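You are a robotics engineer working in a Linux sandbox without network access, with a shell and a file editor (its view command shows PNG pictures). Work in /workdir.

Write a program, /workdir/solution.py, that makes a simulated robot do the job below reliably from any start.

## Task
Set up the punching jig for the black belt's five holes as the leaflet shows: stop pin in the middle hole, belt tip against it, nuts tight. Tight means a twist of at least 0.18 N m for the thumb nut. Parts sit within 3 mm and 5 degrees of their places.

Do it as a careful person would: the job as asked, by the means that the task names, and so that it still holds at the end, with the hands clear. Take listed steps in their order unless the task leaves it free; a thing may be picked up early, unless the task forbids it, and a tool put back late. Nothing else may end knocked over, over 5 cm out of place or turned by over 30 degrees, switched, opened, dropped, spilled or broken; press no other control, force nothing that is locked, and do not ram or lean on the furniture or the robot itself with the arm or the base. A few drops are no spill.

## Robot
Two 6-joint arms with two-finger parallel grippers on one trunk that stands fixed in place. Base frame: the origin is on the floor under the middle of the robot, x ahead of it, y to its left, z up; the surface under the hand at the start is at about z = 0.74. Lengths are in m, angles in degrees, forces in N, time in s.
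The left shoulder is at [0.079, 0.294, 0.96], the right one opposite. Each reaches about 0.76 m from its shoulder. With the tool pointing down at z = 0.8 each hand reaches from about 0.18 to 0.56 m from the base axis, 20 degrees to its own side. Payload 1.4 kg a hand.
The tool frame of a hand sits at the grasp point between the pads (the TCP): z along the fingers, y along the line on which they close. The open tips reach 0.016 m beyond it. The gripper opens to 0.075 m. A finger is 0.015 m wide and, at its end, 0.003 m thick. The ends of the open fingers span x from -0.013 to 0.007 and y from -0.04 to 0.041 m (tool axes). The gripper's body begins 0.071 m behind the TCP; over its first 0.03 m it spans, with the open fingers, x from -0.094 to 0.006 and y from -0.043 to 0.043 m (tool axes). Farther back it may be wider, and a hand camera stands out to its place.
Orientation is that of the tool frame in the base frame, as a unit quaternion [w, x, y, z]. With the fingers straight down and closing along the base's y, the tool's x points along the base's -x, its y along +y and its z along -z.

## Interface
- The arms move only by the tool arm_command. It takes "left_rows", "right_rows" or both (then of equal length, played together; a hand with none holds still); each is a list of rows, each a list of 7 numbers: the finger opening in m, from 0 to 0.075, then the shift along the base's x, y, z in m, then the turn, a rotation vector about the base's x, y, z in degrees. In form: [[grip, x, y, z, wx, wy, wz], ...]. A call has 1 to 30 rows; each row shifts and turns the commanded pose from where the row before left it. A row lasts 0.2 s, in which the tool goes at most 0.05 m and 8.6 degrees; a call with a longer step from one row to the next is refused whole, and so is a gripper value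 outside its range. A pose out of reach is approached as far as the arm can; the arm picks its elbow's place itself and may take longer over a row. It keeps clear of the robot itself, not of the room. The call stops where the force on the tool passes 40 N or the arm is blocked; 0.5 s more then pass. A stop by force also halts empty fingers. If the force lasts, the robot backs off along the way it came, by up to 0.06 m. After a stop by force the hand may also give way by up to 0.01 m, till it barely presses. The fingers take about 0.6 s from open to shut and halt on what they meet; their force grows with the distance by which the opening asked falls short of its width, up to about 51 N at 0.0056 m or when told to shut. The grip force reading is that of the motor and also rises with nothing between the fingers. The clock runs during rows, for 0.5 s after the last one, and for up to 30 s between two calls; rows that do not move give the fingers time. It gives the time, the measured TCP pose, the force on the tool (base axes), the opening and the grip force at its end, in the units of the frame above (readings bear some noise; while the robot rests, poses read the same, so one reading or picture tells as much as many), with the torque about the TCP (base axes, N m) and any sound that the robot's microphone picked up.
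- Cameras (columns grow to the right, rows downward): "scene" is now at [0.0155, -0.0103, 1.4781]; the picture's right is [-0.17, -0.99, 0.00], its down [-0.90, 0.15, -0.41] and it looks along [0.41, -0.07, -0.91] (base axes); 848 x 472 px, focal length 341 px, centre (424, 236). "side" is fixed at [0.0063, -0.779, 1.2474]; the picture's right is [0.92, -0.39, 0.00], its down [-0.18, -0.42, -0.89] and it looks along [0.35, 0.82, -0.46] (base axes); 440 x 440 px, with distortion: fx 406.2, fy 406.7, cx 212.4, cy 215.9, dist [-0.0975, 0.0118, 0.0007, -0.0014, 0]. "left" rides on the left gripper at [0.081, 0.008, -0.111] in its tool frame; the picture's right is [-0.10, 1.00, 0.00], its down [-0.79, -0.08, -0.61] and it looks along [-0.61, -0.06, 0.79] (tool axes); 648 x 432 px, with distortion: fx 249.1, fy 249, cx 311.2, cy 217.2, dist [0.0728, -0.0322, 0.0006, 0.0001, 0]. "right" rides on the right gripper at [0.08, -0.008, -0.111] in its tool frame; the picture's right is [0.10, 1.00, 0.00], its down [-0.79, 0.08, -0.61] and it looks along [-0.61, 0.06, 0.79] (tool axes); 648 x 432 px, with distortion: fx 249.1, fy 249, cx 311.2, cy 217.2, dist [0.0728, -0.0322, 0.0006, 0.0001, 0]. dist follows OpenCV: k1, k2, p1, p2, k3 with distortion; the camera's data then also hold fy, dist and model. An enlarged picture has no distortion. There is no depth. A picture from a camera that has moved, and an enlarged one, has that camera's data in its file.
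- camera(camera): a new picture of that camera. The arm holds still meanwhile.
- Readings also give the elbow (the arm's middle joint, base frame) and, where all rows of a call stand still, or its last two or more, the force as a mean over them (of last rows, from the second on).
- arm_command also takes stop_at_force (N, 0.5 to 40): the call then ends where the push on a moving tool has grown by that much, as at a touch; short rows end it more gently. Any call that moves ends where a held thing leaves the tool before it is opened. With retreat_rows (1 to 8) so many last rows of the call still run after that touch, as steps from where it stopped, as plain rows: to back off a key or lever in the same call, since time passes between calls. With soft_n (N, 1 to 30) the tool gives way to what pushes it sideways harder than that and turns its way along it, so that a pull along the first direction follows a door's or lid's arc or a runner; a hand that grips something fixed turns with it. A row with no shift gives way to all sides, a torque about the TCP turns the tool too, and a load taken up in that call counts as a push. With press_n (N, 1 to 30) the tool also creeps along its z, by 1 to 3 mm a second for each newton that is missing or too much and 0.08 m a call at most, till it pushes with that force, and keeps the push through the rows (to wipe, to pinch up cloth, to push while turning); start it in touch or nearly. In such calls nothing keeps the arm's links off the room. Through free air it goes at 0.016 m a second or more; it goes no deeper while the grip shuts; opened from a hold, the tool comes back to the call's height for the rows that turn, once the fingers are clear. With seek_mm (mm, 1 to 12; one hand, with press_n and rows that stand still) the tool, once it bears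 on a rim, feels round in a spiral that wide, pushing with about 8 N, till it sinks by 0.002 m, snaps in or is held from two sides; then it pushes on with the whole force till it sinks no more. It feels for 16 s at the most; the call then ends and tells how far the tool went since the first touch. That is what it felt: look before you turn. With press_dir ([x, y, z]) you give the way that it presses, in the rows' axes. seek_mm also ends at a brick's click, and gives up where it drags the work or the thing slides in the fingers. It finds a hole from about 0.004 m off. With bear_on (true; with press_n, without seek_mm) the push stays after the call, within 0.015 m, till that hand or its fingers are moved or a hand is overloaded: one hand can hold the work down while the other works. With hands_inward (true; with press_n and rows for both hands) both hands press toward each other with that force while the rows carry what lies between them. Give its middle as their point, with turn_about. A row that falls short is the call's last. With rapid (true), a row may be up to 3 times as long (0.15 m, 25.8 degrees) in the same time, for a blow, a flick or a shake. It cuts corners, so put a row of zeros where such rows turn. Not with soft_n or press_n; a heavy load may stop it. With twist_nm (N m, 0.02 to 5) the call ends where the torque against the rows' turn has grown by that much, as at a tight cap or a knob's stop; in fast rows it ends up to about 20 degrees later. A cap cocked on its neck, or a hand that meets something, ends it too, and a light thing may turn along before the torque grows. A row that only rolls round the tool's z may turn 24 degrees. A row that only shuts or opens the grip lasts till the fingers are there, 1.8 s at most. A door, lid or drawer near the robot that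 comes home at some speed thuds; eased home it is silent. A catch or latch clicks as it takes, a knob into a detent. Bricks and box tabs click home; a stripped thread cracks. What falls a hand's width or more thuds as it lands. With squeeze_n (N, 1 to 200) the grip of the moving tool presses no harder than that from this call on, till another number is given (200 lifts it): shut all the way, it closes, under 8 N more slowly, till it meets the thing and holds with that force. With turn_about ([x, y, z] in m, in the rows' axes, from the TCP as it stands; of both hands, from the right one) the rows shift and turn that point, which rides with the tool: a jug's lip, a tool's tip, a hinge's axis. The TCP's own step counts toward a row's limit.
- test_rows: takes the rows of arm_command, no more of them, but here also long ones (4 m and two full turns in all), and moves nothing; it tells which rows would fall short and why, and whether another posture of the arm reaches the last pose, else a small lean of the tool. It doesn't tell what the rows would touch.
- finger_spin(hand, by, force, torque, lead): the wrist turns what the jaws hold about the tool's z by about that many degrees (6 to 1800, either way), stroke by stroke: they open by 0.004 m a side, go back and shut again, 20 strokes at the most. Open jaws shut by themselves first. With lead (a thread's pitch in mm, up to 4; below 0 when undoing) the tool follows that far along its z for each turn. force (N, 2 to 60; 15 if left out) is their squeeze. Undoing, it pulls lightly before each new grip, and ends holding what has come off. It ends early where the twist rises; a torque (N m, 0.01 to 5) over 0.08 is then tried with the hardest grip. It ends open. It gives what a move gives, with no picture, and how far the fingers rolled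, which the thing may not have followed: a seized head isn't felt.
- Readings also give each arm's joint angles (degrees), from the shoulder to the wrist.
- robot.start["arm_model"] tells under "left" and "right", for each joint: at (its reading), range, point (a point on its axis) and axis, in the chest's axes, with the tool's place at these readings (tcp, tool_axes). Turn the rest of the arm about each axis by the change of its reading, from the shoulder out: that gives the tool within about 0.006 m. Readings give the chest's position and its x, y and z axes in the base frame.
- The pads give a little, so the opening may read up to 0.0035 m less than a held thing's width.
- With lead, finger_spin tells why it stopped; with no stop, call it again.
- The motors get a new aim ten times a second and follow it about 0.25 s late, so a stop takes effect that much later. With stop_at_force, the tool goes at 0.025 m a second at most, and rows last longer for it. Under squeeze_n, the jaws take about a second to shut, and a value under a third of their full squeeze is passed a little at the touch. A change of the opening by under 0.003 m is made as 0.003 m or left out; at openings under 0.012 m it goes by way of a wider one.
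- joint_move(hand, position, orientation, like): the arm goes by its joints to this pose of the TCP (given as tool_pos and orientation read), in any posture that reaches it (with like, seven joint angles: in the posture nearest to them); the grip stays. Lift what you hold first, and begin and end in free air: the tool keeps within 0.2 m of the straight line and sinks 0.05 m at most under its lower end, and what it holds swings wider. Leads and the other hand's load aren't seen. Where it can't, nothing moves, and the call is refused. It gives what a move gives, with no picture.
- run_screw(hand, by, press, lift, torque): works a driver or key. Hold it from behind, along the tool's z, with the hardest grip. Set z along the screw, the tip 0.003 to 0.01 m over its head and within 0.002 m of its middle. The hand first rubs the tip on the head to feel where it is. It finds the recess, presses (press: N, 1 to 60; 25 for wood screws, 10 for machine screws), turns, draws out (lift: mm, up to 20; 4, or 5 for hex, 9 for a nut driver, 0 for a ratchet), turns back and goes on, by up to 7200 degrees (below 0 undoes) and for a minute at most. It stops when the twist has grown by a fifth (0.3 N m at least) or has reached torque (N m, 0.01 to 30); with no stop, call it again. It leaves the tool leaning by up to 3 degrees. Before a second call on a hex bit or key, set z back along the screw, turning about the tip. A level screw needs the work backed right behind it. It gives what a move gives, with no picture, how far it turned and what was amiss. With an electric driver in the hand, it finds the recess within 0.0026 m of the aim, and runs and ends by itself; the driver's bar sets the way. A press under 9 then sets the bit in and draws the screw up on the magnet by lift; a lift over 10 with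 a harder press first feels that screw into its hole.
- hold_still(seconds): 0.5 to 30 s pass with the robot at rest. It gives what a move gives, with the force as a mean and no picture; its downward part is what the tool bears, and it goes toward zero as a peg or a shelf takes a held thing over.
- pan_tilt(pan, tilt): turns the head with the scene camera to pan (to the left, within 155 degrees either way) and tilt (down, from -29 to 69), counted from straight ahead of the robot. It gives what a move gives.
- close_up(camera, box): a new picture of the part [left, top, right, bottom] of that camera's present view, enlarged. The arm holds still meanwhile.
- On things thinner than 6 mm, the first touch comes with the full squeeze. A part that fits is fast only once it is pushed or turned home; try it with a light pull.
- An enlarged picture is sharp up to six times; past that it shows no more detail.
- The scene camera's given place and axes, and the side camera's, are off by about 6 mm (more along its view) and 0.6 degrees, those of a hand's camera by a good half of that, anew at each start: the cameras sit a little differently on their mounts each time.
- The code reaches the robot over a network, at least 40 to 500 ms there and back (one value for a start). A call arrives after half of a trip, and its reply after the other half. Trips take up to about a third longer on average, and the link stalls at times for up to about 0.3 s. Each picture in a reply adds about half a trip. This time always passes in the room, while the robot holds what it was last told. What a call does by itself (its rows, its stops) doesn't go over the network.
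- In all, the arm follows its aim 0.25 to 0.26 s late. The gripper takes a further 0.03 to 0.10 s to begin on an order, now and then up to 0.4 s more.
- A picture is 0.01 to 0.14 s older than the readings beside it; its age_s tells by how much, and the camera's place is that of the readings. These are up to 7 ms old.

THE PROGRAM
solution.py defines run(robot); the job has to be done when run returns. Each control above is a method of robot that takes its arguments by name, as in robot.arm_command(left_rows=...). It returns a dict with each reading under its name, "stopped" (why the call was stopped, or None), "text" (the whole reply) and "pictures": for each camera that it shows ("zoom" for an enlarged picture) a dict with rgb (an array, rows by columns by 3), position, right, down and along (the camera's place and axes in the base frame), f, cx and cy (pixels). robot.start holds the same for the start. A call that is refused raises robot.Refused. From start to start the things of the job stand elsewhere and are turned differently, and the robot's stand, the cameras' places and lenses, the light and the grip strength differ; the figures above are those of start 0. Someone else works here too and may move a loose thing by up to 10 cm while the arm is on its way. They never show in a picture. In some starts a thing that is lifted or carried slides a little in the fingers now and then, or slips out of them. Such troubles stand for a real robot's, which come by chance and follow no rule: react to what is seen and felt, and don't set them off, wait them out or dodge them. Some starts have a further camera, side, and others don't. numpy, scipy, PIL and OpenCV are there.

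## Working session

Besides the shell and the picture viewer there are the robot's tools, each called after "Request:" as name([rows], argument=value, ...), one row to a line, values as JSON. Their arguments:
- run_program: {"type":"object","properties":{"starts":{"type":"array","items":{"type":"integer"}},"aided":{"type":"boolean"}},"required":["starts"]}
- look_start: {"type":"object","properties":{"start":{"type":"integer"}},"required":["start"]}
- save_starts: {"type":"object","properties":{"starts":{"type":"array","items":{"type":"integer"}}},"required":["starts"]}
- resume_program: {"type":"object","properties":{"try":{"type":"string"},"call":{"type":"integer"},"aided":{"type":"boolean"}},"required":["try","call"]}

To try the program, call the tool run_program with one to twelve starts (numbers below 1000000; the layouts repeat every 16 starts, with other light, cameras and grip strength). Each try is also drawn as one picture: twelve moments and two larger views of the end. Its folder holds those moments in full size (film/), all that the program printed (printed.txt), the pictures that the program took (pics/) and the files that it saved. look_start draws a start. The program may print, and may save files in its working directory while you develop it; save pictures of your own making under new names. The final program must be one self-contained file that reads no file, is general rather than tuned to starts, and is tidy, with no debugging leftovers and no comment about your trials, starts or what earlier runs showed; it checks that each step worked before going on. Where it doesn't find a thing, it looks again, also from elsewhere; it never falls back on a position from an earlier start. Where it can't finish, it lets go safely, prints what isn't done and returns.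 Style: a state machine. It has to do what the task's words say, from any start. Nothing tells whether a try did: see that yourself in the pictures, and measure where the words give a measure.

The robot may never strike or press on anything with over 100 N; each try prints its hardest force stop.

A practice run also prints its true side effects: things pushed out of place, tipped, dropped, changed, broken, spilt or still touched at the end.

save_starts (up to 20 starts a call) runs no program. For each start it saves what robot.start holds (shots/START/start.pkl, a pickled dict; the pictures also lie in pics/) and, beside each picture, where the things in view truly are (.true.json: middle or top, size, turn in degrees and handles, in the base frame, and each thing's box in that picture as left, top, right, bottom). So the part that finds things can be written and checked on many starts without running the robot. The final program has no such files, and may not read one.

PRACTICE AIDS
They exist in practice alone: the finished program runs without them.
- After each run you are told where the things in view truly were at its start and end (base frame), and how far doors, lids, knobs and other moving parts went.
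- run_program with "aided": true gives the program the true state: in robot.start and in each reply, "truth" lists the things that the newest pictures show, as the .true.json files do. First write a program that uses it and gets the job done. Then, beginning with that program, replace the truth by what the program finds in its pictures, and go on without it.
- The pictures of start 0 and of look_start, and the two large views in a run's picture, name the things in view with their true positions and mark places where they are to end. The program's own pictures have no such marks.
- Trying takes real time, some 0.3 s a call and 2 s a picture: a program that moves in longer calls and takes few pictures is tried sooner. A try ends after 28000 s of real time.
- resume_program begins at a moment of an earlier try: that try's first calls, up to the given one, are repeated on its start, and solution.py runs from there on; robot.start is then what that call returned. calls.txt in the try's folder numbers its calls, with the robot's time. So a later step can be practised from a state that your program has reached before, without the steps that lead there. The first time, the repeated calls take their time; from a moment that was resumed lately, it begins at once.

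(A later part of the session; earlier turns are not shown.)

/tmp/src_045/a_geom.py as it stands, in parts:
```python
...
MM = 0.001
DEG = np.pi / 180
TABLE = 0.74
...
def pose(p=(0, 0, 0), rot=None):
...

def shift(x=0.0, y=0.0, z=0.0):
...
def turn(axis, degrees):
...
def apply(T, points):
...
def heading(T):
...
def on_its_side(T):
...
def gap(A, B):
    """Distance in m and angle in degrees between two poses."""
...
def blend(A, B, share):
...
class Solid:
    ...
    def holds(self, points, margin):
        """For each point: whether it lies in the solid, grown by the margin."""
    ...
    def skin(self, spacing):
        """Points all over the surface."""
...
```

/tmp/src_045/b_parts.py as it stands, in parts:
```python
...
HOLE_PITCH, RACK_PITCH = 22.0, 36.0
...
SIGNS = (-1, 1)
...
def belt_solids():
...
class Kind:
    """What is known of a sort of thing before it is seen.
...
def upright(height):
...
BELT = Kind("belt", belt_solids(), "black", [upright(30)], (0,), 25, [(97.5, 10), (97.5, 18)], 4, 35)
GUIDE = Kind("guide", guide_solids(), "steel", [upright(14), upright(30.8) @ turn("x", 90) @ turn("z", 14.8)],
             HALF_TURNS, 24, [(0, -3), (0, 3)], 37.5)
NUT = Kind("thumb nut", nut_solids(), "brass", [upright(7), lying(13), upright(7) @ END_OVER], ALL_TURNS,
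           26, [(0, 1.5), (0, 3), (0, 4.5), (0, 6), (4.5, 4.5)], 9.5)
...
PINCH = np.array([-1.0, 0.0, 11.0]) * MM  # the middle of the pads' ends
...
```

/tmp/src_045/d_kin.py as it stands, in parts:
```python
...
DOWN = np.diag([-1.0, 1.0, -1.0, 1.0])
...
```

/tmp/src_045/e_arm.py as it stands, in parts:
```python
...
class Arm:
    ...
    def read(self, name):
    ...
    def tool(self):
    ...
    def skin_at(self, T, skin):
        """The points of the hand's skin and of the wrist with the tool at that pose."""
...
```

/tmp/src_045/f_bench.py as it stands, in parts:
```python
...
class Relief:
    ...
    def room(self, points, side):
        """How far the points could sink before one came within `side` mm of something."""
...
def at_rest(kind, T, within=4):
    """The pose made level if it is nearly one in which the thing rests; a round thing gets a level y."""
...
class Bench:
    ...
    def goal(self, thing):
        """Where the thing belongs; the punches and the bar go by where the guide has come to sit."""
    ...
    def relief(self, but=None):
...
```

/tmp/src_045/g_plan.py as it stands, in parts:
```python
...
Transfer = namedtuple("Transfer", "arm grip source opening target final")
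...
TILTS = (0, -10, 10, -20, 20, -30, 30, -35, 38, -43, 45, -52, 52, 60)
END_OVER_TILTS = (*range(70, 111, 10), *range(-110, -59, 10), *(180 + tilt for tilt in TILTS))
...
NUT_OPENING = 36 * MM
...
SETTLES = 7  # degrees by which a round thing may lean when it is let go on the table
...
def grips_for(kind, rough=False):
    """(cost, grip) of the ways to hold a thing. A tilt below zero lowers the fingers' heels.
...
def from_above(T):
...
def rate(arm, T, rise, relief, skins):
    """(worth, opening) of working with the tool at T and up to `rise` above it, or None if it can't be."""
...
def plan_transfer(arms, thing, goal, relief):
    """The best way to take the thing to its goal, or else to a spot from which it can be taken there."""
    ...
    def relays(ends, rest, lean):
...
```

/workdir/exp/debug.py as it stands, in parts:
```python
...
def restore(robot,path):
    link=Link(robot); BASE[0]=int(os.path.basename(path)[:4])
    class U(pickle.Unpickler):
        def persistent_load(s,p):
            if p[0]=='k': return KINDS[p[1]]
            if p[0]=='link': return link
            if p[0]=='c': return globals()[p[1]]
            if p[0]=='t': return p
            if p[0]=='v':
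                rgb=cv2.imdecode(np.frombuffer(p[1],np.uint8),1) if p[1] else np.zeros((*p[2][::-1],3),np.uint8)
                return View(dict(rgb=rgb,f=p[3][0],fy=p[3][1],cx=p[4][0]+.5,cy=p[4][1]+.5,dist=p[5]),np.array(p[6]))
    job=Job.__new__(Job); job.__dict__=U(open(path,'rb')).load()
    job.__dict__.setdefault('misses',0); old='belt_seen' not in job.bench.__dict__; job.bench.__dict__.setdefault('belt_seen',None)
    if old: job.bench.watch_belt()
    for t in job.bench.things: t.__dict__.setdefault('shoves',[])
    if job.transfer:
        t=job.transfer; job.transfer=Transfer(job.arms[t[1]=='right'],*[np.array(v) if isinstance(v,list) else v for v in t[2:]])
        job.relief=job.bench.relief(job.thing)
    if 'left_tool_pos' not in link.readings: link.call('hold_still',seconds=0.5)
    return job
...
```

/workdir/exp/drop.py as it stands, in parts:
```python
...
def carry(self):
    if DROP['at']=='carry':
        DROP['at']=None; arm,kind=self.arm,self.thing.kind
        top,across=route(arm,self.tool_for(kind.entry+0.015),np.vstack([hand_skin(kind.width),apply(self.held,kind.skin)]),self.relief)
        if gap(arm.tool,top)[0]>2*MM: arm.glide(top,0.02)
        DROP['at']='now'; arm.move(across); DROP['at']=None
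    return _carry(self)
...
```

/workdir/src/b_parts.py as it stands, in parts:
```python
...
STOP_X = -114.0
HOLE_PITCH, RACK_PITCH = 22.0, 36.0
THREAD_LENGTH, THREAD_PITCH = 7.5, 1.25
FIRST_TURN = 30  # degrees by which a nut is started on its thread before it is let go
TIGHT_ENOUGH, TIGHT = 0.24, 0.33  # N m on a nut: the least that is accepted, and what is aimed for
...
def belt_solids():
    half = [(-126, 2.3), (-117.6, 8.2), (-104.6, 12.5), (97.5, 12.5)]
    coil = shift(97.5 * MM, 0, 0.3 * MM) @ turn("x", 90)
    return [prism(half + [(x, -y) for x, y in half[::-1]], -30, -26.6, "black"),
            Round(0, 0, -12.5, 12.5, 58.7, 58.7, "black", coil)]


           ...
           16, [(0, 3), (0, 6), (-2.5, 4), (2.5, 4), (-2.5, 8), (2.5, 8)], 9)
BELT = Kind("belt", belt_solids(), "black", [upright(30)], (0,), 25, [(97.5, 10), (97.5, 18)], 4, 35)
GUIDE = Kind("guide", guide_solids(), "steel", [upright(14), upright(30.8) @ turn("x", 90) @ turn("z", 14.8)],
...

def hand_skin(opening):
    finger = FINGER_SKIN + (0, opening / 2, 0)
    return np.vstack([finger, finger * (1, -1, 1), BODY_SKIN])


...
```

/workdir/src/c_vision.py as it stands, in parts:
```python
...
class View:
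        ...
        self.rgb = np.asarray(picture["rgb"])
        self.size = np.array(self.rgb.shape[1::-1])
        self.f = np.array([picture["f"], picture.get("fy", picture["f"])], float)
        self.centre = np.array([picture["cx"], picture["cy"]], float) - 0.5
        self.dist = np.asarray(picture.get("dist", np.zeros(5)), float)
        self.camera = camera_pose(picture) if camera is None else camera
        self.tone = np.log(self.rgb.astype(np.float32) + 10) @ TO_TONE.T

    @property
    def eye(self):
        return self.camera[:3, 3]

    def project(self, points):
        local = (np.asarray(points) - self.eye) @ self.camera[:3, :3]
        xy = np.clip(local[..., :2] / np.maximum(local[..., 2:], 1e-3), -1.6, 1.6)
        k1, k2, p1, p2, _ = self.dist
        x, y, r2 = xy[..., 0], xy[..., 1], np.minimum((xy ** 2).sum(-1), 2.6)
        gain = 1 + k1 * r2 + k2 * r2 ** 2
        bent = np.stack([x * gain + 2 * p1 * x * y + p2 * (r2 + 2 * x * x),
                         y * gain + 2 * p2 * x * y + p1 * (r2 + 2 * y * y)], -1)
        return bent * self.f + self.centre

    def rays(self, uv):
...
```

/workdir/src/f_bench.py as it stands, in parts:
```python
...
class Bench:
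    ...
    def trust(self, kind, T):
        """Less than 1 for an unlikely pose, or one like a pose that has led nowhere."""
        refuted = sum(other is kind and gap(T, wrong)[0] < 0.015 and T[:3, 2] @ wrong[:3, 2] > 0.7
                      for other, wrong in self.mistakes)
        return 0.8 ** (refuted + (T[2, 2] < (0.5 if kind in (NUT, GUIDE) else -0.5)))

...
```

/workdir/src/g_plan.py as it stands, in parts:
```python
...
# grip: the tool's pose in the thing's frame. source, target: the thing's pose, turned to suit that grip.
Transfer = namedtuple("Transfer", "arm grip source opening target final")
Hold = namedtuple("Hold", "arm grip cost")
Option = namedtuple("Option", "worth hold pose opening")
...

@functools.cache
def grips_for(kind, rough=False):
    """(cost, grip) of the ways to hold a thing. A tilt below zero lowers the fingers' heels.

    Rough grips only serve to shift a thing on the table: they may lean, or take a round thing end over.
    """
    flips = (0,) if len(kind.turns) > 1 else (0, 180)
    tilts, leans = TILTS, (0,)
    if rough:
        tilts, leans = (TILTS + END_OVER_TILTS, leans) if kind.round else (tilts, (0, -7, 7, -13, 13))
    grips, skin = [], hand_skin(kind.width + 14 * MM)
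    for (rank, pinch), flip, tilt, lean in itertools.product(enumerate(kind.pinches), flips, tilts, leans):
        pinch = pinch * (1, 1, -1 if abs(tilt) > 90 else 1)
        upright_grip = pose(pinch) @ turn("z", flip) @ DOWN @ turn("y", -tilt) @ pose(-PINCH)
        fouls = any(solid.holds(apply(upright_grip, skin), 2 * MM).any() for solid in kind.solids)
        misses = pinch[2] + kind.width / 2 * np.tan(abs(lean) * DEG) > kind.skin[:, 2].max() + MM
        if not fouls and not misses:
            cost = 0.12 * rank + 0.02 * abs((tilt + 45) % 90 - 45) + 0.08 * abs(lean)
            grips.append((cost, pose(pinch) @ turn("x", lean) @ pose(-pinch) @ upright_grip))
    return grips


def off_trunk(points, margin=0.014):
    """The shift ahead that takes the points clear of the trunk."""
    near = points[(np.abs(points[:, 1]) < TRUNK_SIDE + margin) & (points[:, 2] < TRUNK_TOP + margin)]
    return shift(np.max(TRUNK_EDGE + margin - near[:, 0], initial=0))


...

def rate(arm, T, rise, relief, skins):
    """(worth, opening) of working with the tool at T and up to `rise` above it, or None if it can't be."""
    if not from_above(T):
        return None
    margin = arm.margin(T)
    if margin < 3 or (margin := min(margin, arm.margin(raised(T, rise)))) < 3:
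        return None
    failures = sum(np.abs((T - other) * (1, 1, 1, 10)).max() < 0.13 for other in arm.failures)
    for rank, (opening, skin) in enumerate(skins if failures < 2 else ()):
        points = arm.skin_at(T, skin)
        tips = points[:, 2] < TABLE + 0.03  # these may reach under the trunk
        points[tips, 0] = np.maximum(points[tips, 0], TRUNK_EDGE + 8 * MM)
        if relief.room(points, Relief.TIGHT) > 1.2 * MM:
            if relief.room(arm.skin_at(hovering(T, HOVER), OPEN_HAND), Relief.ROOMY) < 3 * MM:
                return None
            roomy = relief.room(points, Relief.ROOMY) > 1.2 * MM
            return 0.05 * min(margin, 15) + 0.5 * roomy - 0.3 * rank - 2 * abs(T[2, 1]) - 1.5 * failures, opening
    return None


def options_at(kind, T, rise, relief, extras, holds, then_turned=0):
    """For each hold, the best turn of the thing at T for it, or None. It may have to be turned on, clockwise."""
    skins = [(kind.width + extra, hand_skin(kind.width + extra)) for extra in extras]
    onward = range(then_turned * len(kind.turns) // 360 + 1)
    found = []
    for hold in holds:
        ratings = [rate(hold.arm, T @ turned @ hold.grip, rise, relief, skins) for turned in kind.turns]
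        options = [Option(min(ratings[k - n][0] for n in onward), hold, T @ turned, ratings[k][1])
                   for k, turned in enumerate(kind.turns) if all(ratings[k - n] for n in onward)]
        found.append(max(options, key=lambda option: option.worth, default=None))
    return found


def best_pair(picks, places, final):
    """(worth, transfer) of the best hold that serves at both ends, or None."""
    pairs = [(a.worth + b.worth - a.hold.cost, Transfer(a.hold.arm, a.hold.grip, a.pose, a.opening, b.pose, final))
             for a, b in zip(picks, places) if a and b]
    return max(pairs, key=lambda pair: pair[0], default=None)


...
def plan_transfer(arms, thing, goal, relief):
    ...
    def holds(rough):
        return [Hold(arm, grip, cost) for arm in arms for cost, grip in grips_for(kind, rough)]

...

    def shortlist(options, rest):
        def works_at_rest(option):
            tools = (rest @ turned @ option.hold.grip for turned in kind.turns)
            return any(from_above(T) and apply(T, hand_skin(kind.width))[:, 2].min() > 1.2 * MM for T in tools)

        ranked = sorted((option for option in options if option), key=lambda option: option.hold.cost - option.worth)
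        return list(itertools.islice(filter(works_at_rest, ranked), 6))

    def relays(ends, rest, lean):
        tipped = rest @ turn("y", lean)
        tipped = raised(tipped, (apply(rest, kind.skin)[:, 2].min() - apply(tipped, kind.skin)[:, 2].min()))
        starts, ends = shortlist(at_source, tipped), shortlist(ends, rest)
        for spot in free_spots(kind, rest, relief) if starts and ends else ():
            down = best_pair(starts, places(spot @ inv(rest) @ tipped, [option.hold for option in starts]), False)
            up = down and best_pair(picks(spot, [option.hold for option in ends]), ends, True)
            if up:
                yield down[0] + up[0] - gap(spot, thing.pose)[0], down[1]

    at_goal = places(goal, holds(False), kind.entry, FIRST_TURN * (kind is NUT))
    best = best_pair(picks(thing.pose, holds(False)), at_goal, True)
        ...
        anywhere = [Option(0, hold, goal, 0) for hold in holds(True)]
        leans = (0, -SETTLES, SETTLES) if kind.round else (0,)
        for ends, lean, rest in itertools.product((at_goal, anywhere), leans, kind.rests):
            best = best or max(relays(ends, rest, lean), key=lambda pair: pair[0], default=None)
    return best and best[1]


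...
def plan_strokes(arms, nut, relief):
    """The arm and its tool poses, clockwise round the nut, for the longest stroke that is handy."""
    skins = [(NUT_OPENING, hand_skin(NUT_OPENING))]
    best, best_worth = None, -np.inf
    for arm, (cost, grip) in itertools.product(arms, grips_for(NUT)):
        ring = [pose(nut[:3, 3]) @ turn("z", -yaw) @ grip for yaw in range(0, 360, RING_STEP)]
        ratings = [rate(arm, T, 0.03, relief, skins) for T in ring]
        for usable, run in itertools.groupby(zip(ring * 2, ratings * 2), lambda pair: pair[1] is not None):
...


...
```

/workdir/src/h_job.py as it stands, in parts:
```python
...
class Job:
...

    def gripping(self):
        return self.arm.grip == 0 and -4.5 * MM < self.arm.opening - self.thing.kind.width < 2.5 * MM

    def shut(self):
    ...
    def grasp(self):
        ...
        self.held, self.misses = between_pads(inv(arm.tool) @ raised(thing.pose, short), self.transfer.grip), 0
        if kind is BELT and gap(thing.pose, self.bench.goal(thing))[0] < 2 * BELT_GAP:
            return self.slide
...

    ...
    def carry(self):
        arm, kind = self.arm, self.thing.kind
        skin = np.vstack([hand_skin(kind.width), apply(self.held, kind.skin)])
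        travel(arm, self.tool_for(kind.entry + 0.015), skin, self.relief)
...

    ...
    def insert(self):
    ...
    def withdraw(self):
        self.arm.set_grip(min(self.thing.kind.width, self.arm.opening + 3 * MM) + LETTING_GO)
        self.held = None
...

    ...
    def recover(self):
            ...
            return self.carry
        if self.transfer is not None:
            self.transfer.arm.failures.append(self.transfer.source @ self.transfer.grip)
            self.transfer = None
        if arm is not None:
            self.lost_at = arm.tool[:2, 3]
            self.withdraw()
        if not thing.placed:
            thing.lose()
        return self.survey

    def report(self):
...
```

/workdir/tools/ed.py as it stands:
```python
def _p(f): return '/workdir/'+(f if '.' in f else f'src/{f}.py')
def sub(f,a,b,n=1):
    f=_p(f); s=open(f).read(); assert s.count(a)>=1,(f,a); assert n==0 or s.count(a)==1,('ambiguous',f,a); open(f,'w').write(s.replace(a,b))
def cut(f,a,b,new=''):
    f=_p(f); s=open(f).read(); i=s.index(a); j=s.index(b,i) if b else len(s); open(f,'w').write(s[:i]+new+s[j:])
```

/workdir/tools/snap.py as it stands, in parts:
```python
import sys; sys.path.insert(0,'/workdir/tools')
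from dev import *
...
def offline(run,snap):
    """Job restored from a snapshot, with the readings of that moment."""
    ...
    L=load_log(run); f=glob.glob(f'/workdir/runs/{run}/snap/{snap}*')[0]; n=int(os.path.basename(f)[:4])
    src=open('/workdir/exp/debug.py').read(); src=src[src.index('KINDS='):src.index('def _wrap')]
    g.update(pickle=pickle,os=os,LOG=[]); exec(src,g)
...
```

```bash
cd /workdir && cat > /tmp/e3.py <<'EOF'
import sys; sys.path.insert(0,'/workdir/tools')
from ed import *
sub('b_parts','''HOLE_PITCH, RACK_PITCH = 22.0, 36.0
''','''HOLE_PITCH, RACK_PITCH = 22.0, 36.0
COIL_X, COIL_DIAMETER = 97.5, 58.7
''')
sub('b_parts','''(-104.6, 12.5), (97.5, 12.5)]
    coil = shift(97.5 * MM,''','''(-104.6, 12.5), (COIL_X, 12.5)]
    coil = shift(COIL_X * MM,''')
sub('b_parts','''12.5, 58.7, 58.7, "black"''','''12.5, COIL_DIAMETER, COIL_DIAMETER, "black"''')
sub('b_parts','''BELT = Kind("belt", belt_solids(), "black", [upright(30)], (0,), 25, [(97.5, 10), (97.5, 18)], 4, 35)''',
'''BELT = Kind("belt", belt_solids(), "black", [upright(30), *(upright(12.5) @ turn("x", 90 * s) for s in SIGNS)], (0,),
            25, [(COIL_X, 10), (COIL_X, 18)], 4, 35)''')
sub('f_bench','kind in (NUT, GUIDE) else','kind in (BELT, GUIDE, NUT) else')
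sub('g_plan','''Transfer = namedtuple("Transfer", "arm grip source opening target final")
Hold = namedtuple("Hold", "arm grip cost")''','''Transfer = namedtuple("Transfer", "arm grip width source opening target final")
Hold = namedtuple("Hold", "arm grip width cost")''')
cut('g_plan','''    """(cost, grip) of the ways to hold''','''def off_trunk''','''    """(grip, width, cost) of the ways to hold a thing. A tilt below zero lowers the fingers' heels.

    Rough grips only serve to shift a thing on the table: they may lean, take a round thing end over,
    or take the belt across its coil.
    """
    flips = (0,) if len(kind.turns) > 1 else (0, 180)
    tilts, leans = TILTS, (0,)
    if rough:
        tilts, leans = (TILTS + END_OVER_TILTS, leans) if kind.round else (tilts, (0, -7, 7, -13, 13))
    ways = [(pinch * (1, 1, -1 if abs(tilt) > 90 else 1), flip, tilt, lean, kind.width, 0.12 * rank)
            for (rank, pinch), flip, tilt, lean in itertools.product(enumerate(kind.pinches), flips, tilts, leans)]
    if rough and kind is BELT:
        ways += [(np.array([COIL_X, y, 1.5]) * MM, 90 * s, tilt, 0, COIL_DIAMETER * MM, 1)
                 for y, s, tilt in itertools.product((-6, 6), SIGNS, TILTS + END_OVER_TILTS)]
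    grips = []
    for pinch, flip, tilt, lean, width, cost in ways:
        square = pose(pinch) @ turn("z", flip) @ DOWN @ turn("y", -tilt) @ pose(-PINCH)
        fouls = any(solid.holds(apply(square, hand_skin(width + 14 * MM)), 2 * MM).any() for solid in kind.solids)
        misses = pinch[2] + width / 2 * np.tan(abs(lean) * DEG) > kind.skin[:, 2].max() + MM
        if not fouls and not misses:
            cost += 0.02 * abs((tilt + 45) % 90 - 45) + 0.08 * abs(lean)
            grips.append((pose(pinch) @ turn("x", lean) @ pose(-pinch) @ square, width, cost))
    return grips


''')
sub('g_plan','''    skins = [(kind.width + extra, hand_skin(kind.width + extra)) for extra in extras]
    onward =''','''    onward =''')
sub('g_plan','''    for hold in holds:
        ratings = [rate(hold.arm, T @ turned @ hold.grip, rise, relief, skins) for turned in kind.turns]
''','''    for hold in holds:
        openings = [hold.width + extra for extra in extras]
        ratings = [rate(hold.arm, T @ turned @ hold.grip, rise, relief, openings) for turned in kind.turns]
''')
sub('g_plan','''def rate(arm, T, rise, relief, skins):''','''def rate(arm, T, rise, relief, openings):''')
sub('g_plan','''    for rank, (opening, skin) in enumerate(skins if failures < 2 else ()):
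        points = arm.skin_at(T, skin)
''','''    for rank, opening in enumerate(openings if failures < 2 else ()):
        points = arm.skin_at(T, hand_skin(opening))
''')
sub('g_plan','''    pairs = [(a.worth + b.worth - a.hold.cost, Transfer(a.hold.arm, a.hold.grip, a.pose, a.opening, b.pose, final))''',
'''    pairs = [(a.worth + b.worth - a.hold.cost, Transfer(*a.hold[:3], a.pose, a.opening, b.pose, final))''')
sub('g_plan','''Hold(arm, grip, cost) for arm in arms for cost, grip in grips_for(kind, rough)''','''Hold(arm, *way) for arm in arms for way in grips_for(kind, rough)''')
cut('g_plan','''    def shortlist(options, rest):''','''    def relays(''','''    def suits(hold, rest):
        tools = (rest @ turned @ hold.grip for turned in kind.turns)
        return any(from_above(T) and apply(T, hand_skin(hold.width))[:, 2].min() > 1.2 * MM for T in tools)

    def shortlist(options, rest):
        ranked = sorted((option for option in options if option), key=lambda option: option.hold.cost - option.worth)
        return list(itertools.islice((option for option in ranked if suits(option.hold, rest)), 6))

''')
sub('g_plan','''        leans = (0, -SETTLES, SETTLES) if kind.round else (0,)
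        for ends, lean, rest in itertools.product((at_goal, anywhere), leans, kind.rests):
''','''        handy = [rest for rest in kind.rests if shortlist(at_goal, rest)]
        righting = [option for option in anywhere if any(suits(option.hold, rest) for rest in handy)]
        leans = (0, -SETTLES, SETTLES) if kind.round else (0,)
        for ends, lean, rest in itertools.product((at_goal, righting, anywhere), leans, kind.rests):
''')
sub('g_plan','''    skins = [(NUT_OPENING, hand_skin(NUT_OPENING))]
''','')
sub('g_plan','''for arm, (cost, grip) in itertools''','''for arm, (grip, _, cost) in itertools''')
sub('g_plan','''0.03, relief, skins)''','''0.03, relief, [NUT_OPENING])''')
sub('b_parts','''def hand_skin(opening):''','''@functools.cache
def hand_skin(opening):''')
sub('h_job','''    def gripping(self):
        return self.arm.grip == 0 and -4.5 * MM < self.arm.opening - self.thing.kind.width < 2.5 * MM
''','''    @property
    def width(self):
        return (self.transfer or self.thing.kind).width

    def gripping(self):
        return self.arm.grip == 0 and -4.5 * MM < self.arm.opening - self.width < 2.5 * MM
''')
sub('h_job','''        if kind is BELT and gap(thing.pose''','''        if kind is BELT and self.transfer.final and gap(thing.pose''')
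sub('h_job','''hand_skin(kind.width), apply(self.held''','''hand_skin(self.width), apply(self.held''')
sub('h_job','''min(self.thing.kind.width, self.arm.opening''','''min(self.width, self.arm.opening''')
sub('h_job','''        if self.transfer is not None:
            self.transfer.arm.failures.append(self.transfer.source @ self.transfer.grip)
            self.transfer = None
        if arm is not None:
            self.lost_at = arm.tool[:2, 3]
            self.withdraw()
''','''        if arm is not None:
            self.lost_at = arm.tool[:2, 3]
            self.withdraw()
        if self.transfer is not None:
            self.transfer.arm.failures.append(self.transfer.source @ self.transfer.grip)
            self.transfer = None
''')
sub('exp/debug.py',"t=job.transfer; job.transfer=","t=job.transfer\n        if len(t)==7: t=(*t[:3],job.thing.kind.width,*t[3:])\n        job.transfer=")
sub('exp/drop.py','hand_skin(kind.width)','hand_skin(self.width)')
EOF
python /tmp/e3.py; cat > /tmp/b1.py <<'EOF'
import sys,time; sys.path.insert(0,'/workdir/tools')
from snap import *
globals().update(g)
import random
print(len(grips_for(BELT,True)))
def chain(j,t,n=4):
    out=[]
    for k in range(n):
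        R=j.bench.relief(t); t0=time.time(); p=plan_transfer(j.arms,t,j.bench.goal(t),R)
        if p is None: out.append('NONE %.0fs'%(time.time()-t0)); break
        def tl(T): return np.degrees(np.arccos(-(T@p.grip)[2,2]))
        out.append('%s w%.0f %.0f>%.0f %s(%.2f,%.2f,%.0f) %.0fs'%(p.arm.side[0],p.width*1e3,tl(p.source),tl(p.target),'FINAL' if p.final else 'side' if on_its_side(p.target) else 'up',*p.target[:2,3],heading(p.target),time.time()-t0))
        if p.final: break
        t.pose=at_rest(t.kind,p.target,SETTLES+1)
    return ' | '.join(out)
for run in sys.argv[1:]:
    ls=open(f'/workdir/runs/{run}/debug.txt').read().split('\n'); k=next(i for i,l in enumerate(ls) if '== approach belt' in l); n=int([l for l in ls[:k] if '== plan' in l][-1].split()[0])
    j,L=offline(run,'%04d_plan'%n); t=j.bench.things[2]; P=t.pose.copy(); G=j.bench.goal(t); R=j.bench.relief(t); rng=random.Random(1)
    for s in (1,2):
        for _ in range(200):
            B=blend(P,G,rng.random()); T=shift(B[0,3]+rng.gauss(0,.02),B[1,3]+rng.gauss(0,.02),TABLE)@turn('z',heading(B)+rng.gauss(0,8))@BELT.rests[s]
            if R.room(apply(T,BELT.skin),1)>-MM: break
        t.pose=T; print(run[4:],s,'(%.2f,%.2f,%.0f)'%(*T[:2,3],heading(T)),chain(j,t),flush=True)
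EOF
python /tmp/b1.py 045_start213 045_start209 045_start210 045_start211 045_start212 045_start214
```

```text
374
start213 1 (0.28,-0.10,-85) r w59 20>20 side(0.26,-0.15,-120) 1s | r w59 38>52 up(0.31,0.25,0) 0s | l w25 38>38 FINAL(0.40,-0.09,-90) 0s
start213 2 (0.29,-0.07,-97) NONE 0s
start209 1 (0.34,-0.04,-74) r w59 0>0 side(0.36,0.10,-150) 1s | r w59 38>52 up(0.31,-0.30,-30) 0s | r w25 0>0 FINAL(0.45,-0.03,-90) 0s
start209 2 (0.32,-0.01,-76) l w59 0>0 side(0.31,0.30,0) 1s | l w59 38>52 up(0.31,-0.05,60) 0s | r w25 0>0 FINAL(0.45,-0.03,-90) 0s
start210 1 (0.29,-0.08,-89) l w59 10>10 side(0.31,0.05,0) 0s | l w59 38>52 up(0.41,0.15,-120) 0s | r w25 10>10 FINAL(0.39,-0.19,-89) 0s
start210 2 (0.31,-0.15,-86) r w59 0>0 side(0.31,-0.00,30) 0s | r w59 47>43 up(0.31,-0.00,-150) 0s | r w25 0>0 FINAL(0.39,-0.19,-89) 0s
start211 1 (0.34,-0.21,-89) r w59 10>10 side(0.26,-0.20,-90) 1s | r w59 38>52 up(0.41,0.15,-120) 0s | r w25 10>10 FINAL(0.45,-0.13,-90) 0s
start211 2 (0.31,-0.22,-85) r w59 0>0 side(0.41,0.15,-120) 0s | r w59 47>43 up(0.36,0.05,-150) 0s | r w25 0>0 FINAL(0.45,-0.13,-90) 0s
start212 1 (0.29,-0.02,-95) r w59 0>0 side(0.31,-0.30,-90) 0s | r w59 20>20 side(0.26,-0.30,-120) 1s | r w59 20>20 side(0.26,-0.30,-120) 1s | r w59 20>20 side(0.26,-0.30,-120) 1s
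start212 2 (0.27,-0.02,-92) r w59 10>10 side(0.26,-0.15,-60) 1s | r w59 0>0 side(0.51,-0.05,-90) 0s | r w59 47>43 up(0.26,-0.10,-120) 0s | r w25 10>10 FINAL(0.40,-0.04,-90) 0s
start214 1 (0.27,-0.13,96) l w59 10>10 side(0.46,0.25,180) 0s | l w59 0>0 side(0.46,0.25,0) 1s | l w59 47>43 up(0.26,-0.15,120) 0s | r w25 10>10 FINAL(0.39,-0.08,-90) 0s
start214 2 (0.28,-0.09,132) l w59 20>20 side(0.46,0.25,-30) 1s | l w59 0>0 side(0.46,0.25,-30) 1s | l w59 0>0 side(0.46,0.25,-30) 1s | l w59 0>0 side(0.46,0.25,-30) 1s
```

```bash
cd /workdir && wc -l src/*.py && ls && cat tools/build.sh && cat tools/ed.py && cat /tmp/b1.py
```

```text
  237 src/a_geom.py
  162 src/b_parts.py
  336 src/c_vision.py
   75 src/d_kin.py
  266 src/e_arm.py
  258 src/f_bench.py
  262 src/g_plan.py
  484 src/h_job.py
 2080 total
__pycache__
debug.txt
exp
fits
pics
runs
shots
solution.py
src
start0
tools
cd /workdir; cat src/*.py exp/base3.py exp/debug.py exp/$1.py > solution.py; python -m py_compile solution.py
def _p(f): return '/workdir/'+(f if '.' in f else f'src/{f}.py')
def sub(f,a,b,n=1):
    f=_p(f); s=open(f).read(); assert s.count(a)>=1,(f,a); assert n==0 or s.count(a)==1,('ambiguous',f,a); open(f,'w').write(s.replace(a,b))
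def cut(f,a,b,new=''):
    f=_p(f); s=open(f).read(); i=s.index(a); j=s.index(b,i) if b else len(s); open(f,'w').write(s[:i]+new+s[j:])
import sys,time; sys.path.insert(0,'/workdir/tools')
from snap import *
globals().update(g)
import random
print(len(grips_for(BELT,True)))
def chain(j,t,n=4):
    out=[]
    for k in range(n):
        R=j.bench.relief(t); t0=time.time(); p=plan_transfer(j.arms,t,j.bench.goal(t),R)
        if p is None: out.append('NONE %.0fs'%(time.time()-t0)); break
        def tl(T): return np.degrees(np.arccos(-(T@p.grip)[2,2]))
        out.append('%s w%.0f %.0f>%.0f %s(%.2f,%.2f,%.0f) %.0fs'%(p.arm.side[0],p.width*1e3,tl(p.source),tl(p.target),'FINAL' if p.final else 'side' if on_its_side(p.target) else 'up',*p.target[:2,3],heading(p.target),time.time()-t0))
        if p.final: break
        t.pose=at_rest(t.kind,p.target,SETTLES+1)
    return ' | '.join(out)
for run in sys.argv[1:]:
    ls=open(f'/workdir/runs/{run}/debug.txt').read().split('\n'); k=next(i for i,l in enumerate(ls) if '== approach belt' in l); n=int([l for l in ls[:k] if '== plan' in l][-1].split()[0])
    j,L=offline(run,'%04d_plan'%n); t=j.bench.things[2]; P=t.pose.copy(); G=j.bench.goal(t); R=j.bench.relief(t); rng=random.Random(1)
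    for s in (1,2):
        for _ in range(200):
            B=blend(P,G,rng.random()); T=shift(B[0,3]+rng.gauss(0,.02),B[1,3]+rng.gauss(0,.02),TABLE)@turn('z',heading(B)+rng.gauss(0,8))@BELT.rests[s]
            if R.room(apply(T,BELT.skin),1)>-MM: break
        t.pose=T; print(run[4:],s,'(%.2f,%.2f,%.0f)'%(*T[:2,3],heading(T)),chain(j,t),flush=True)
```

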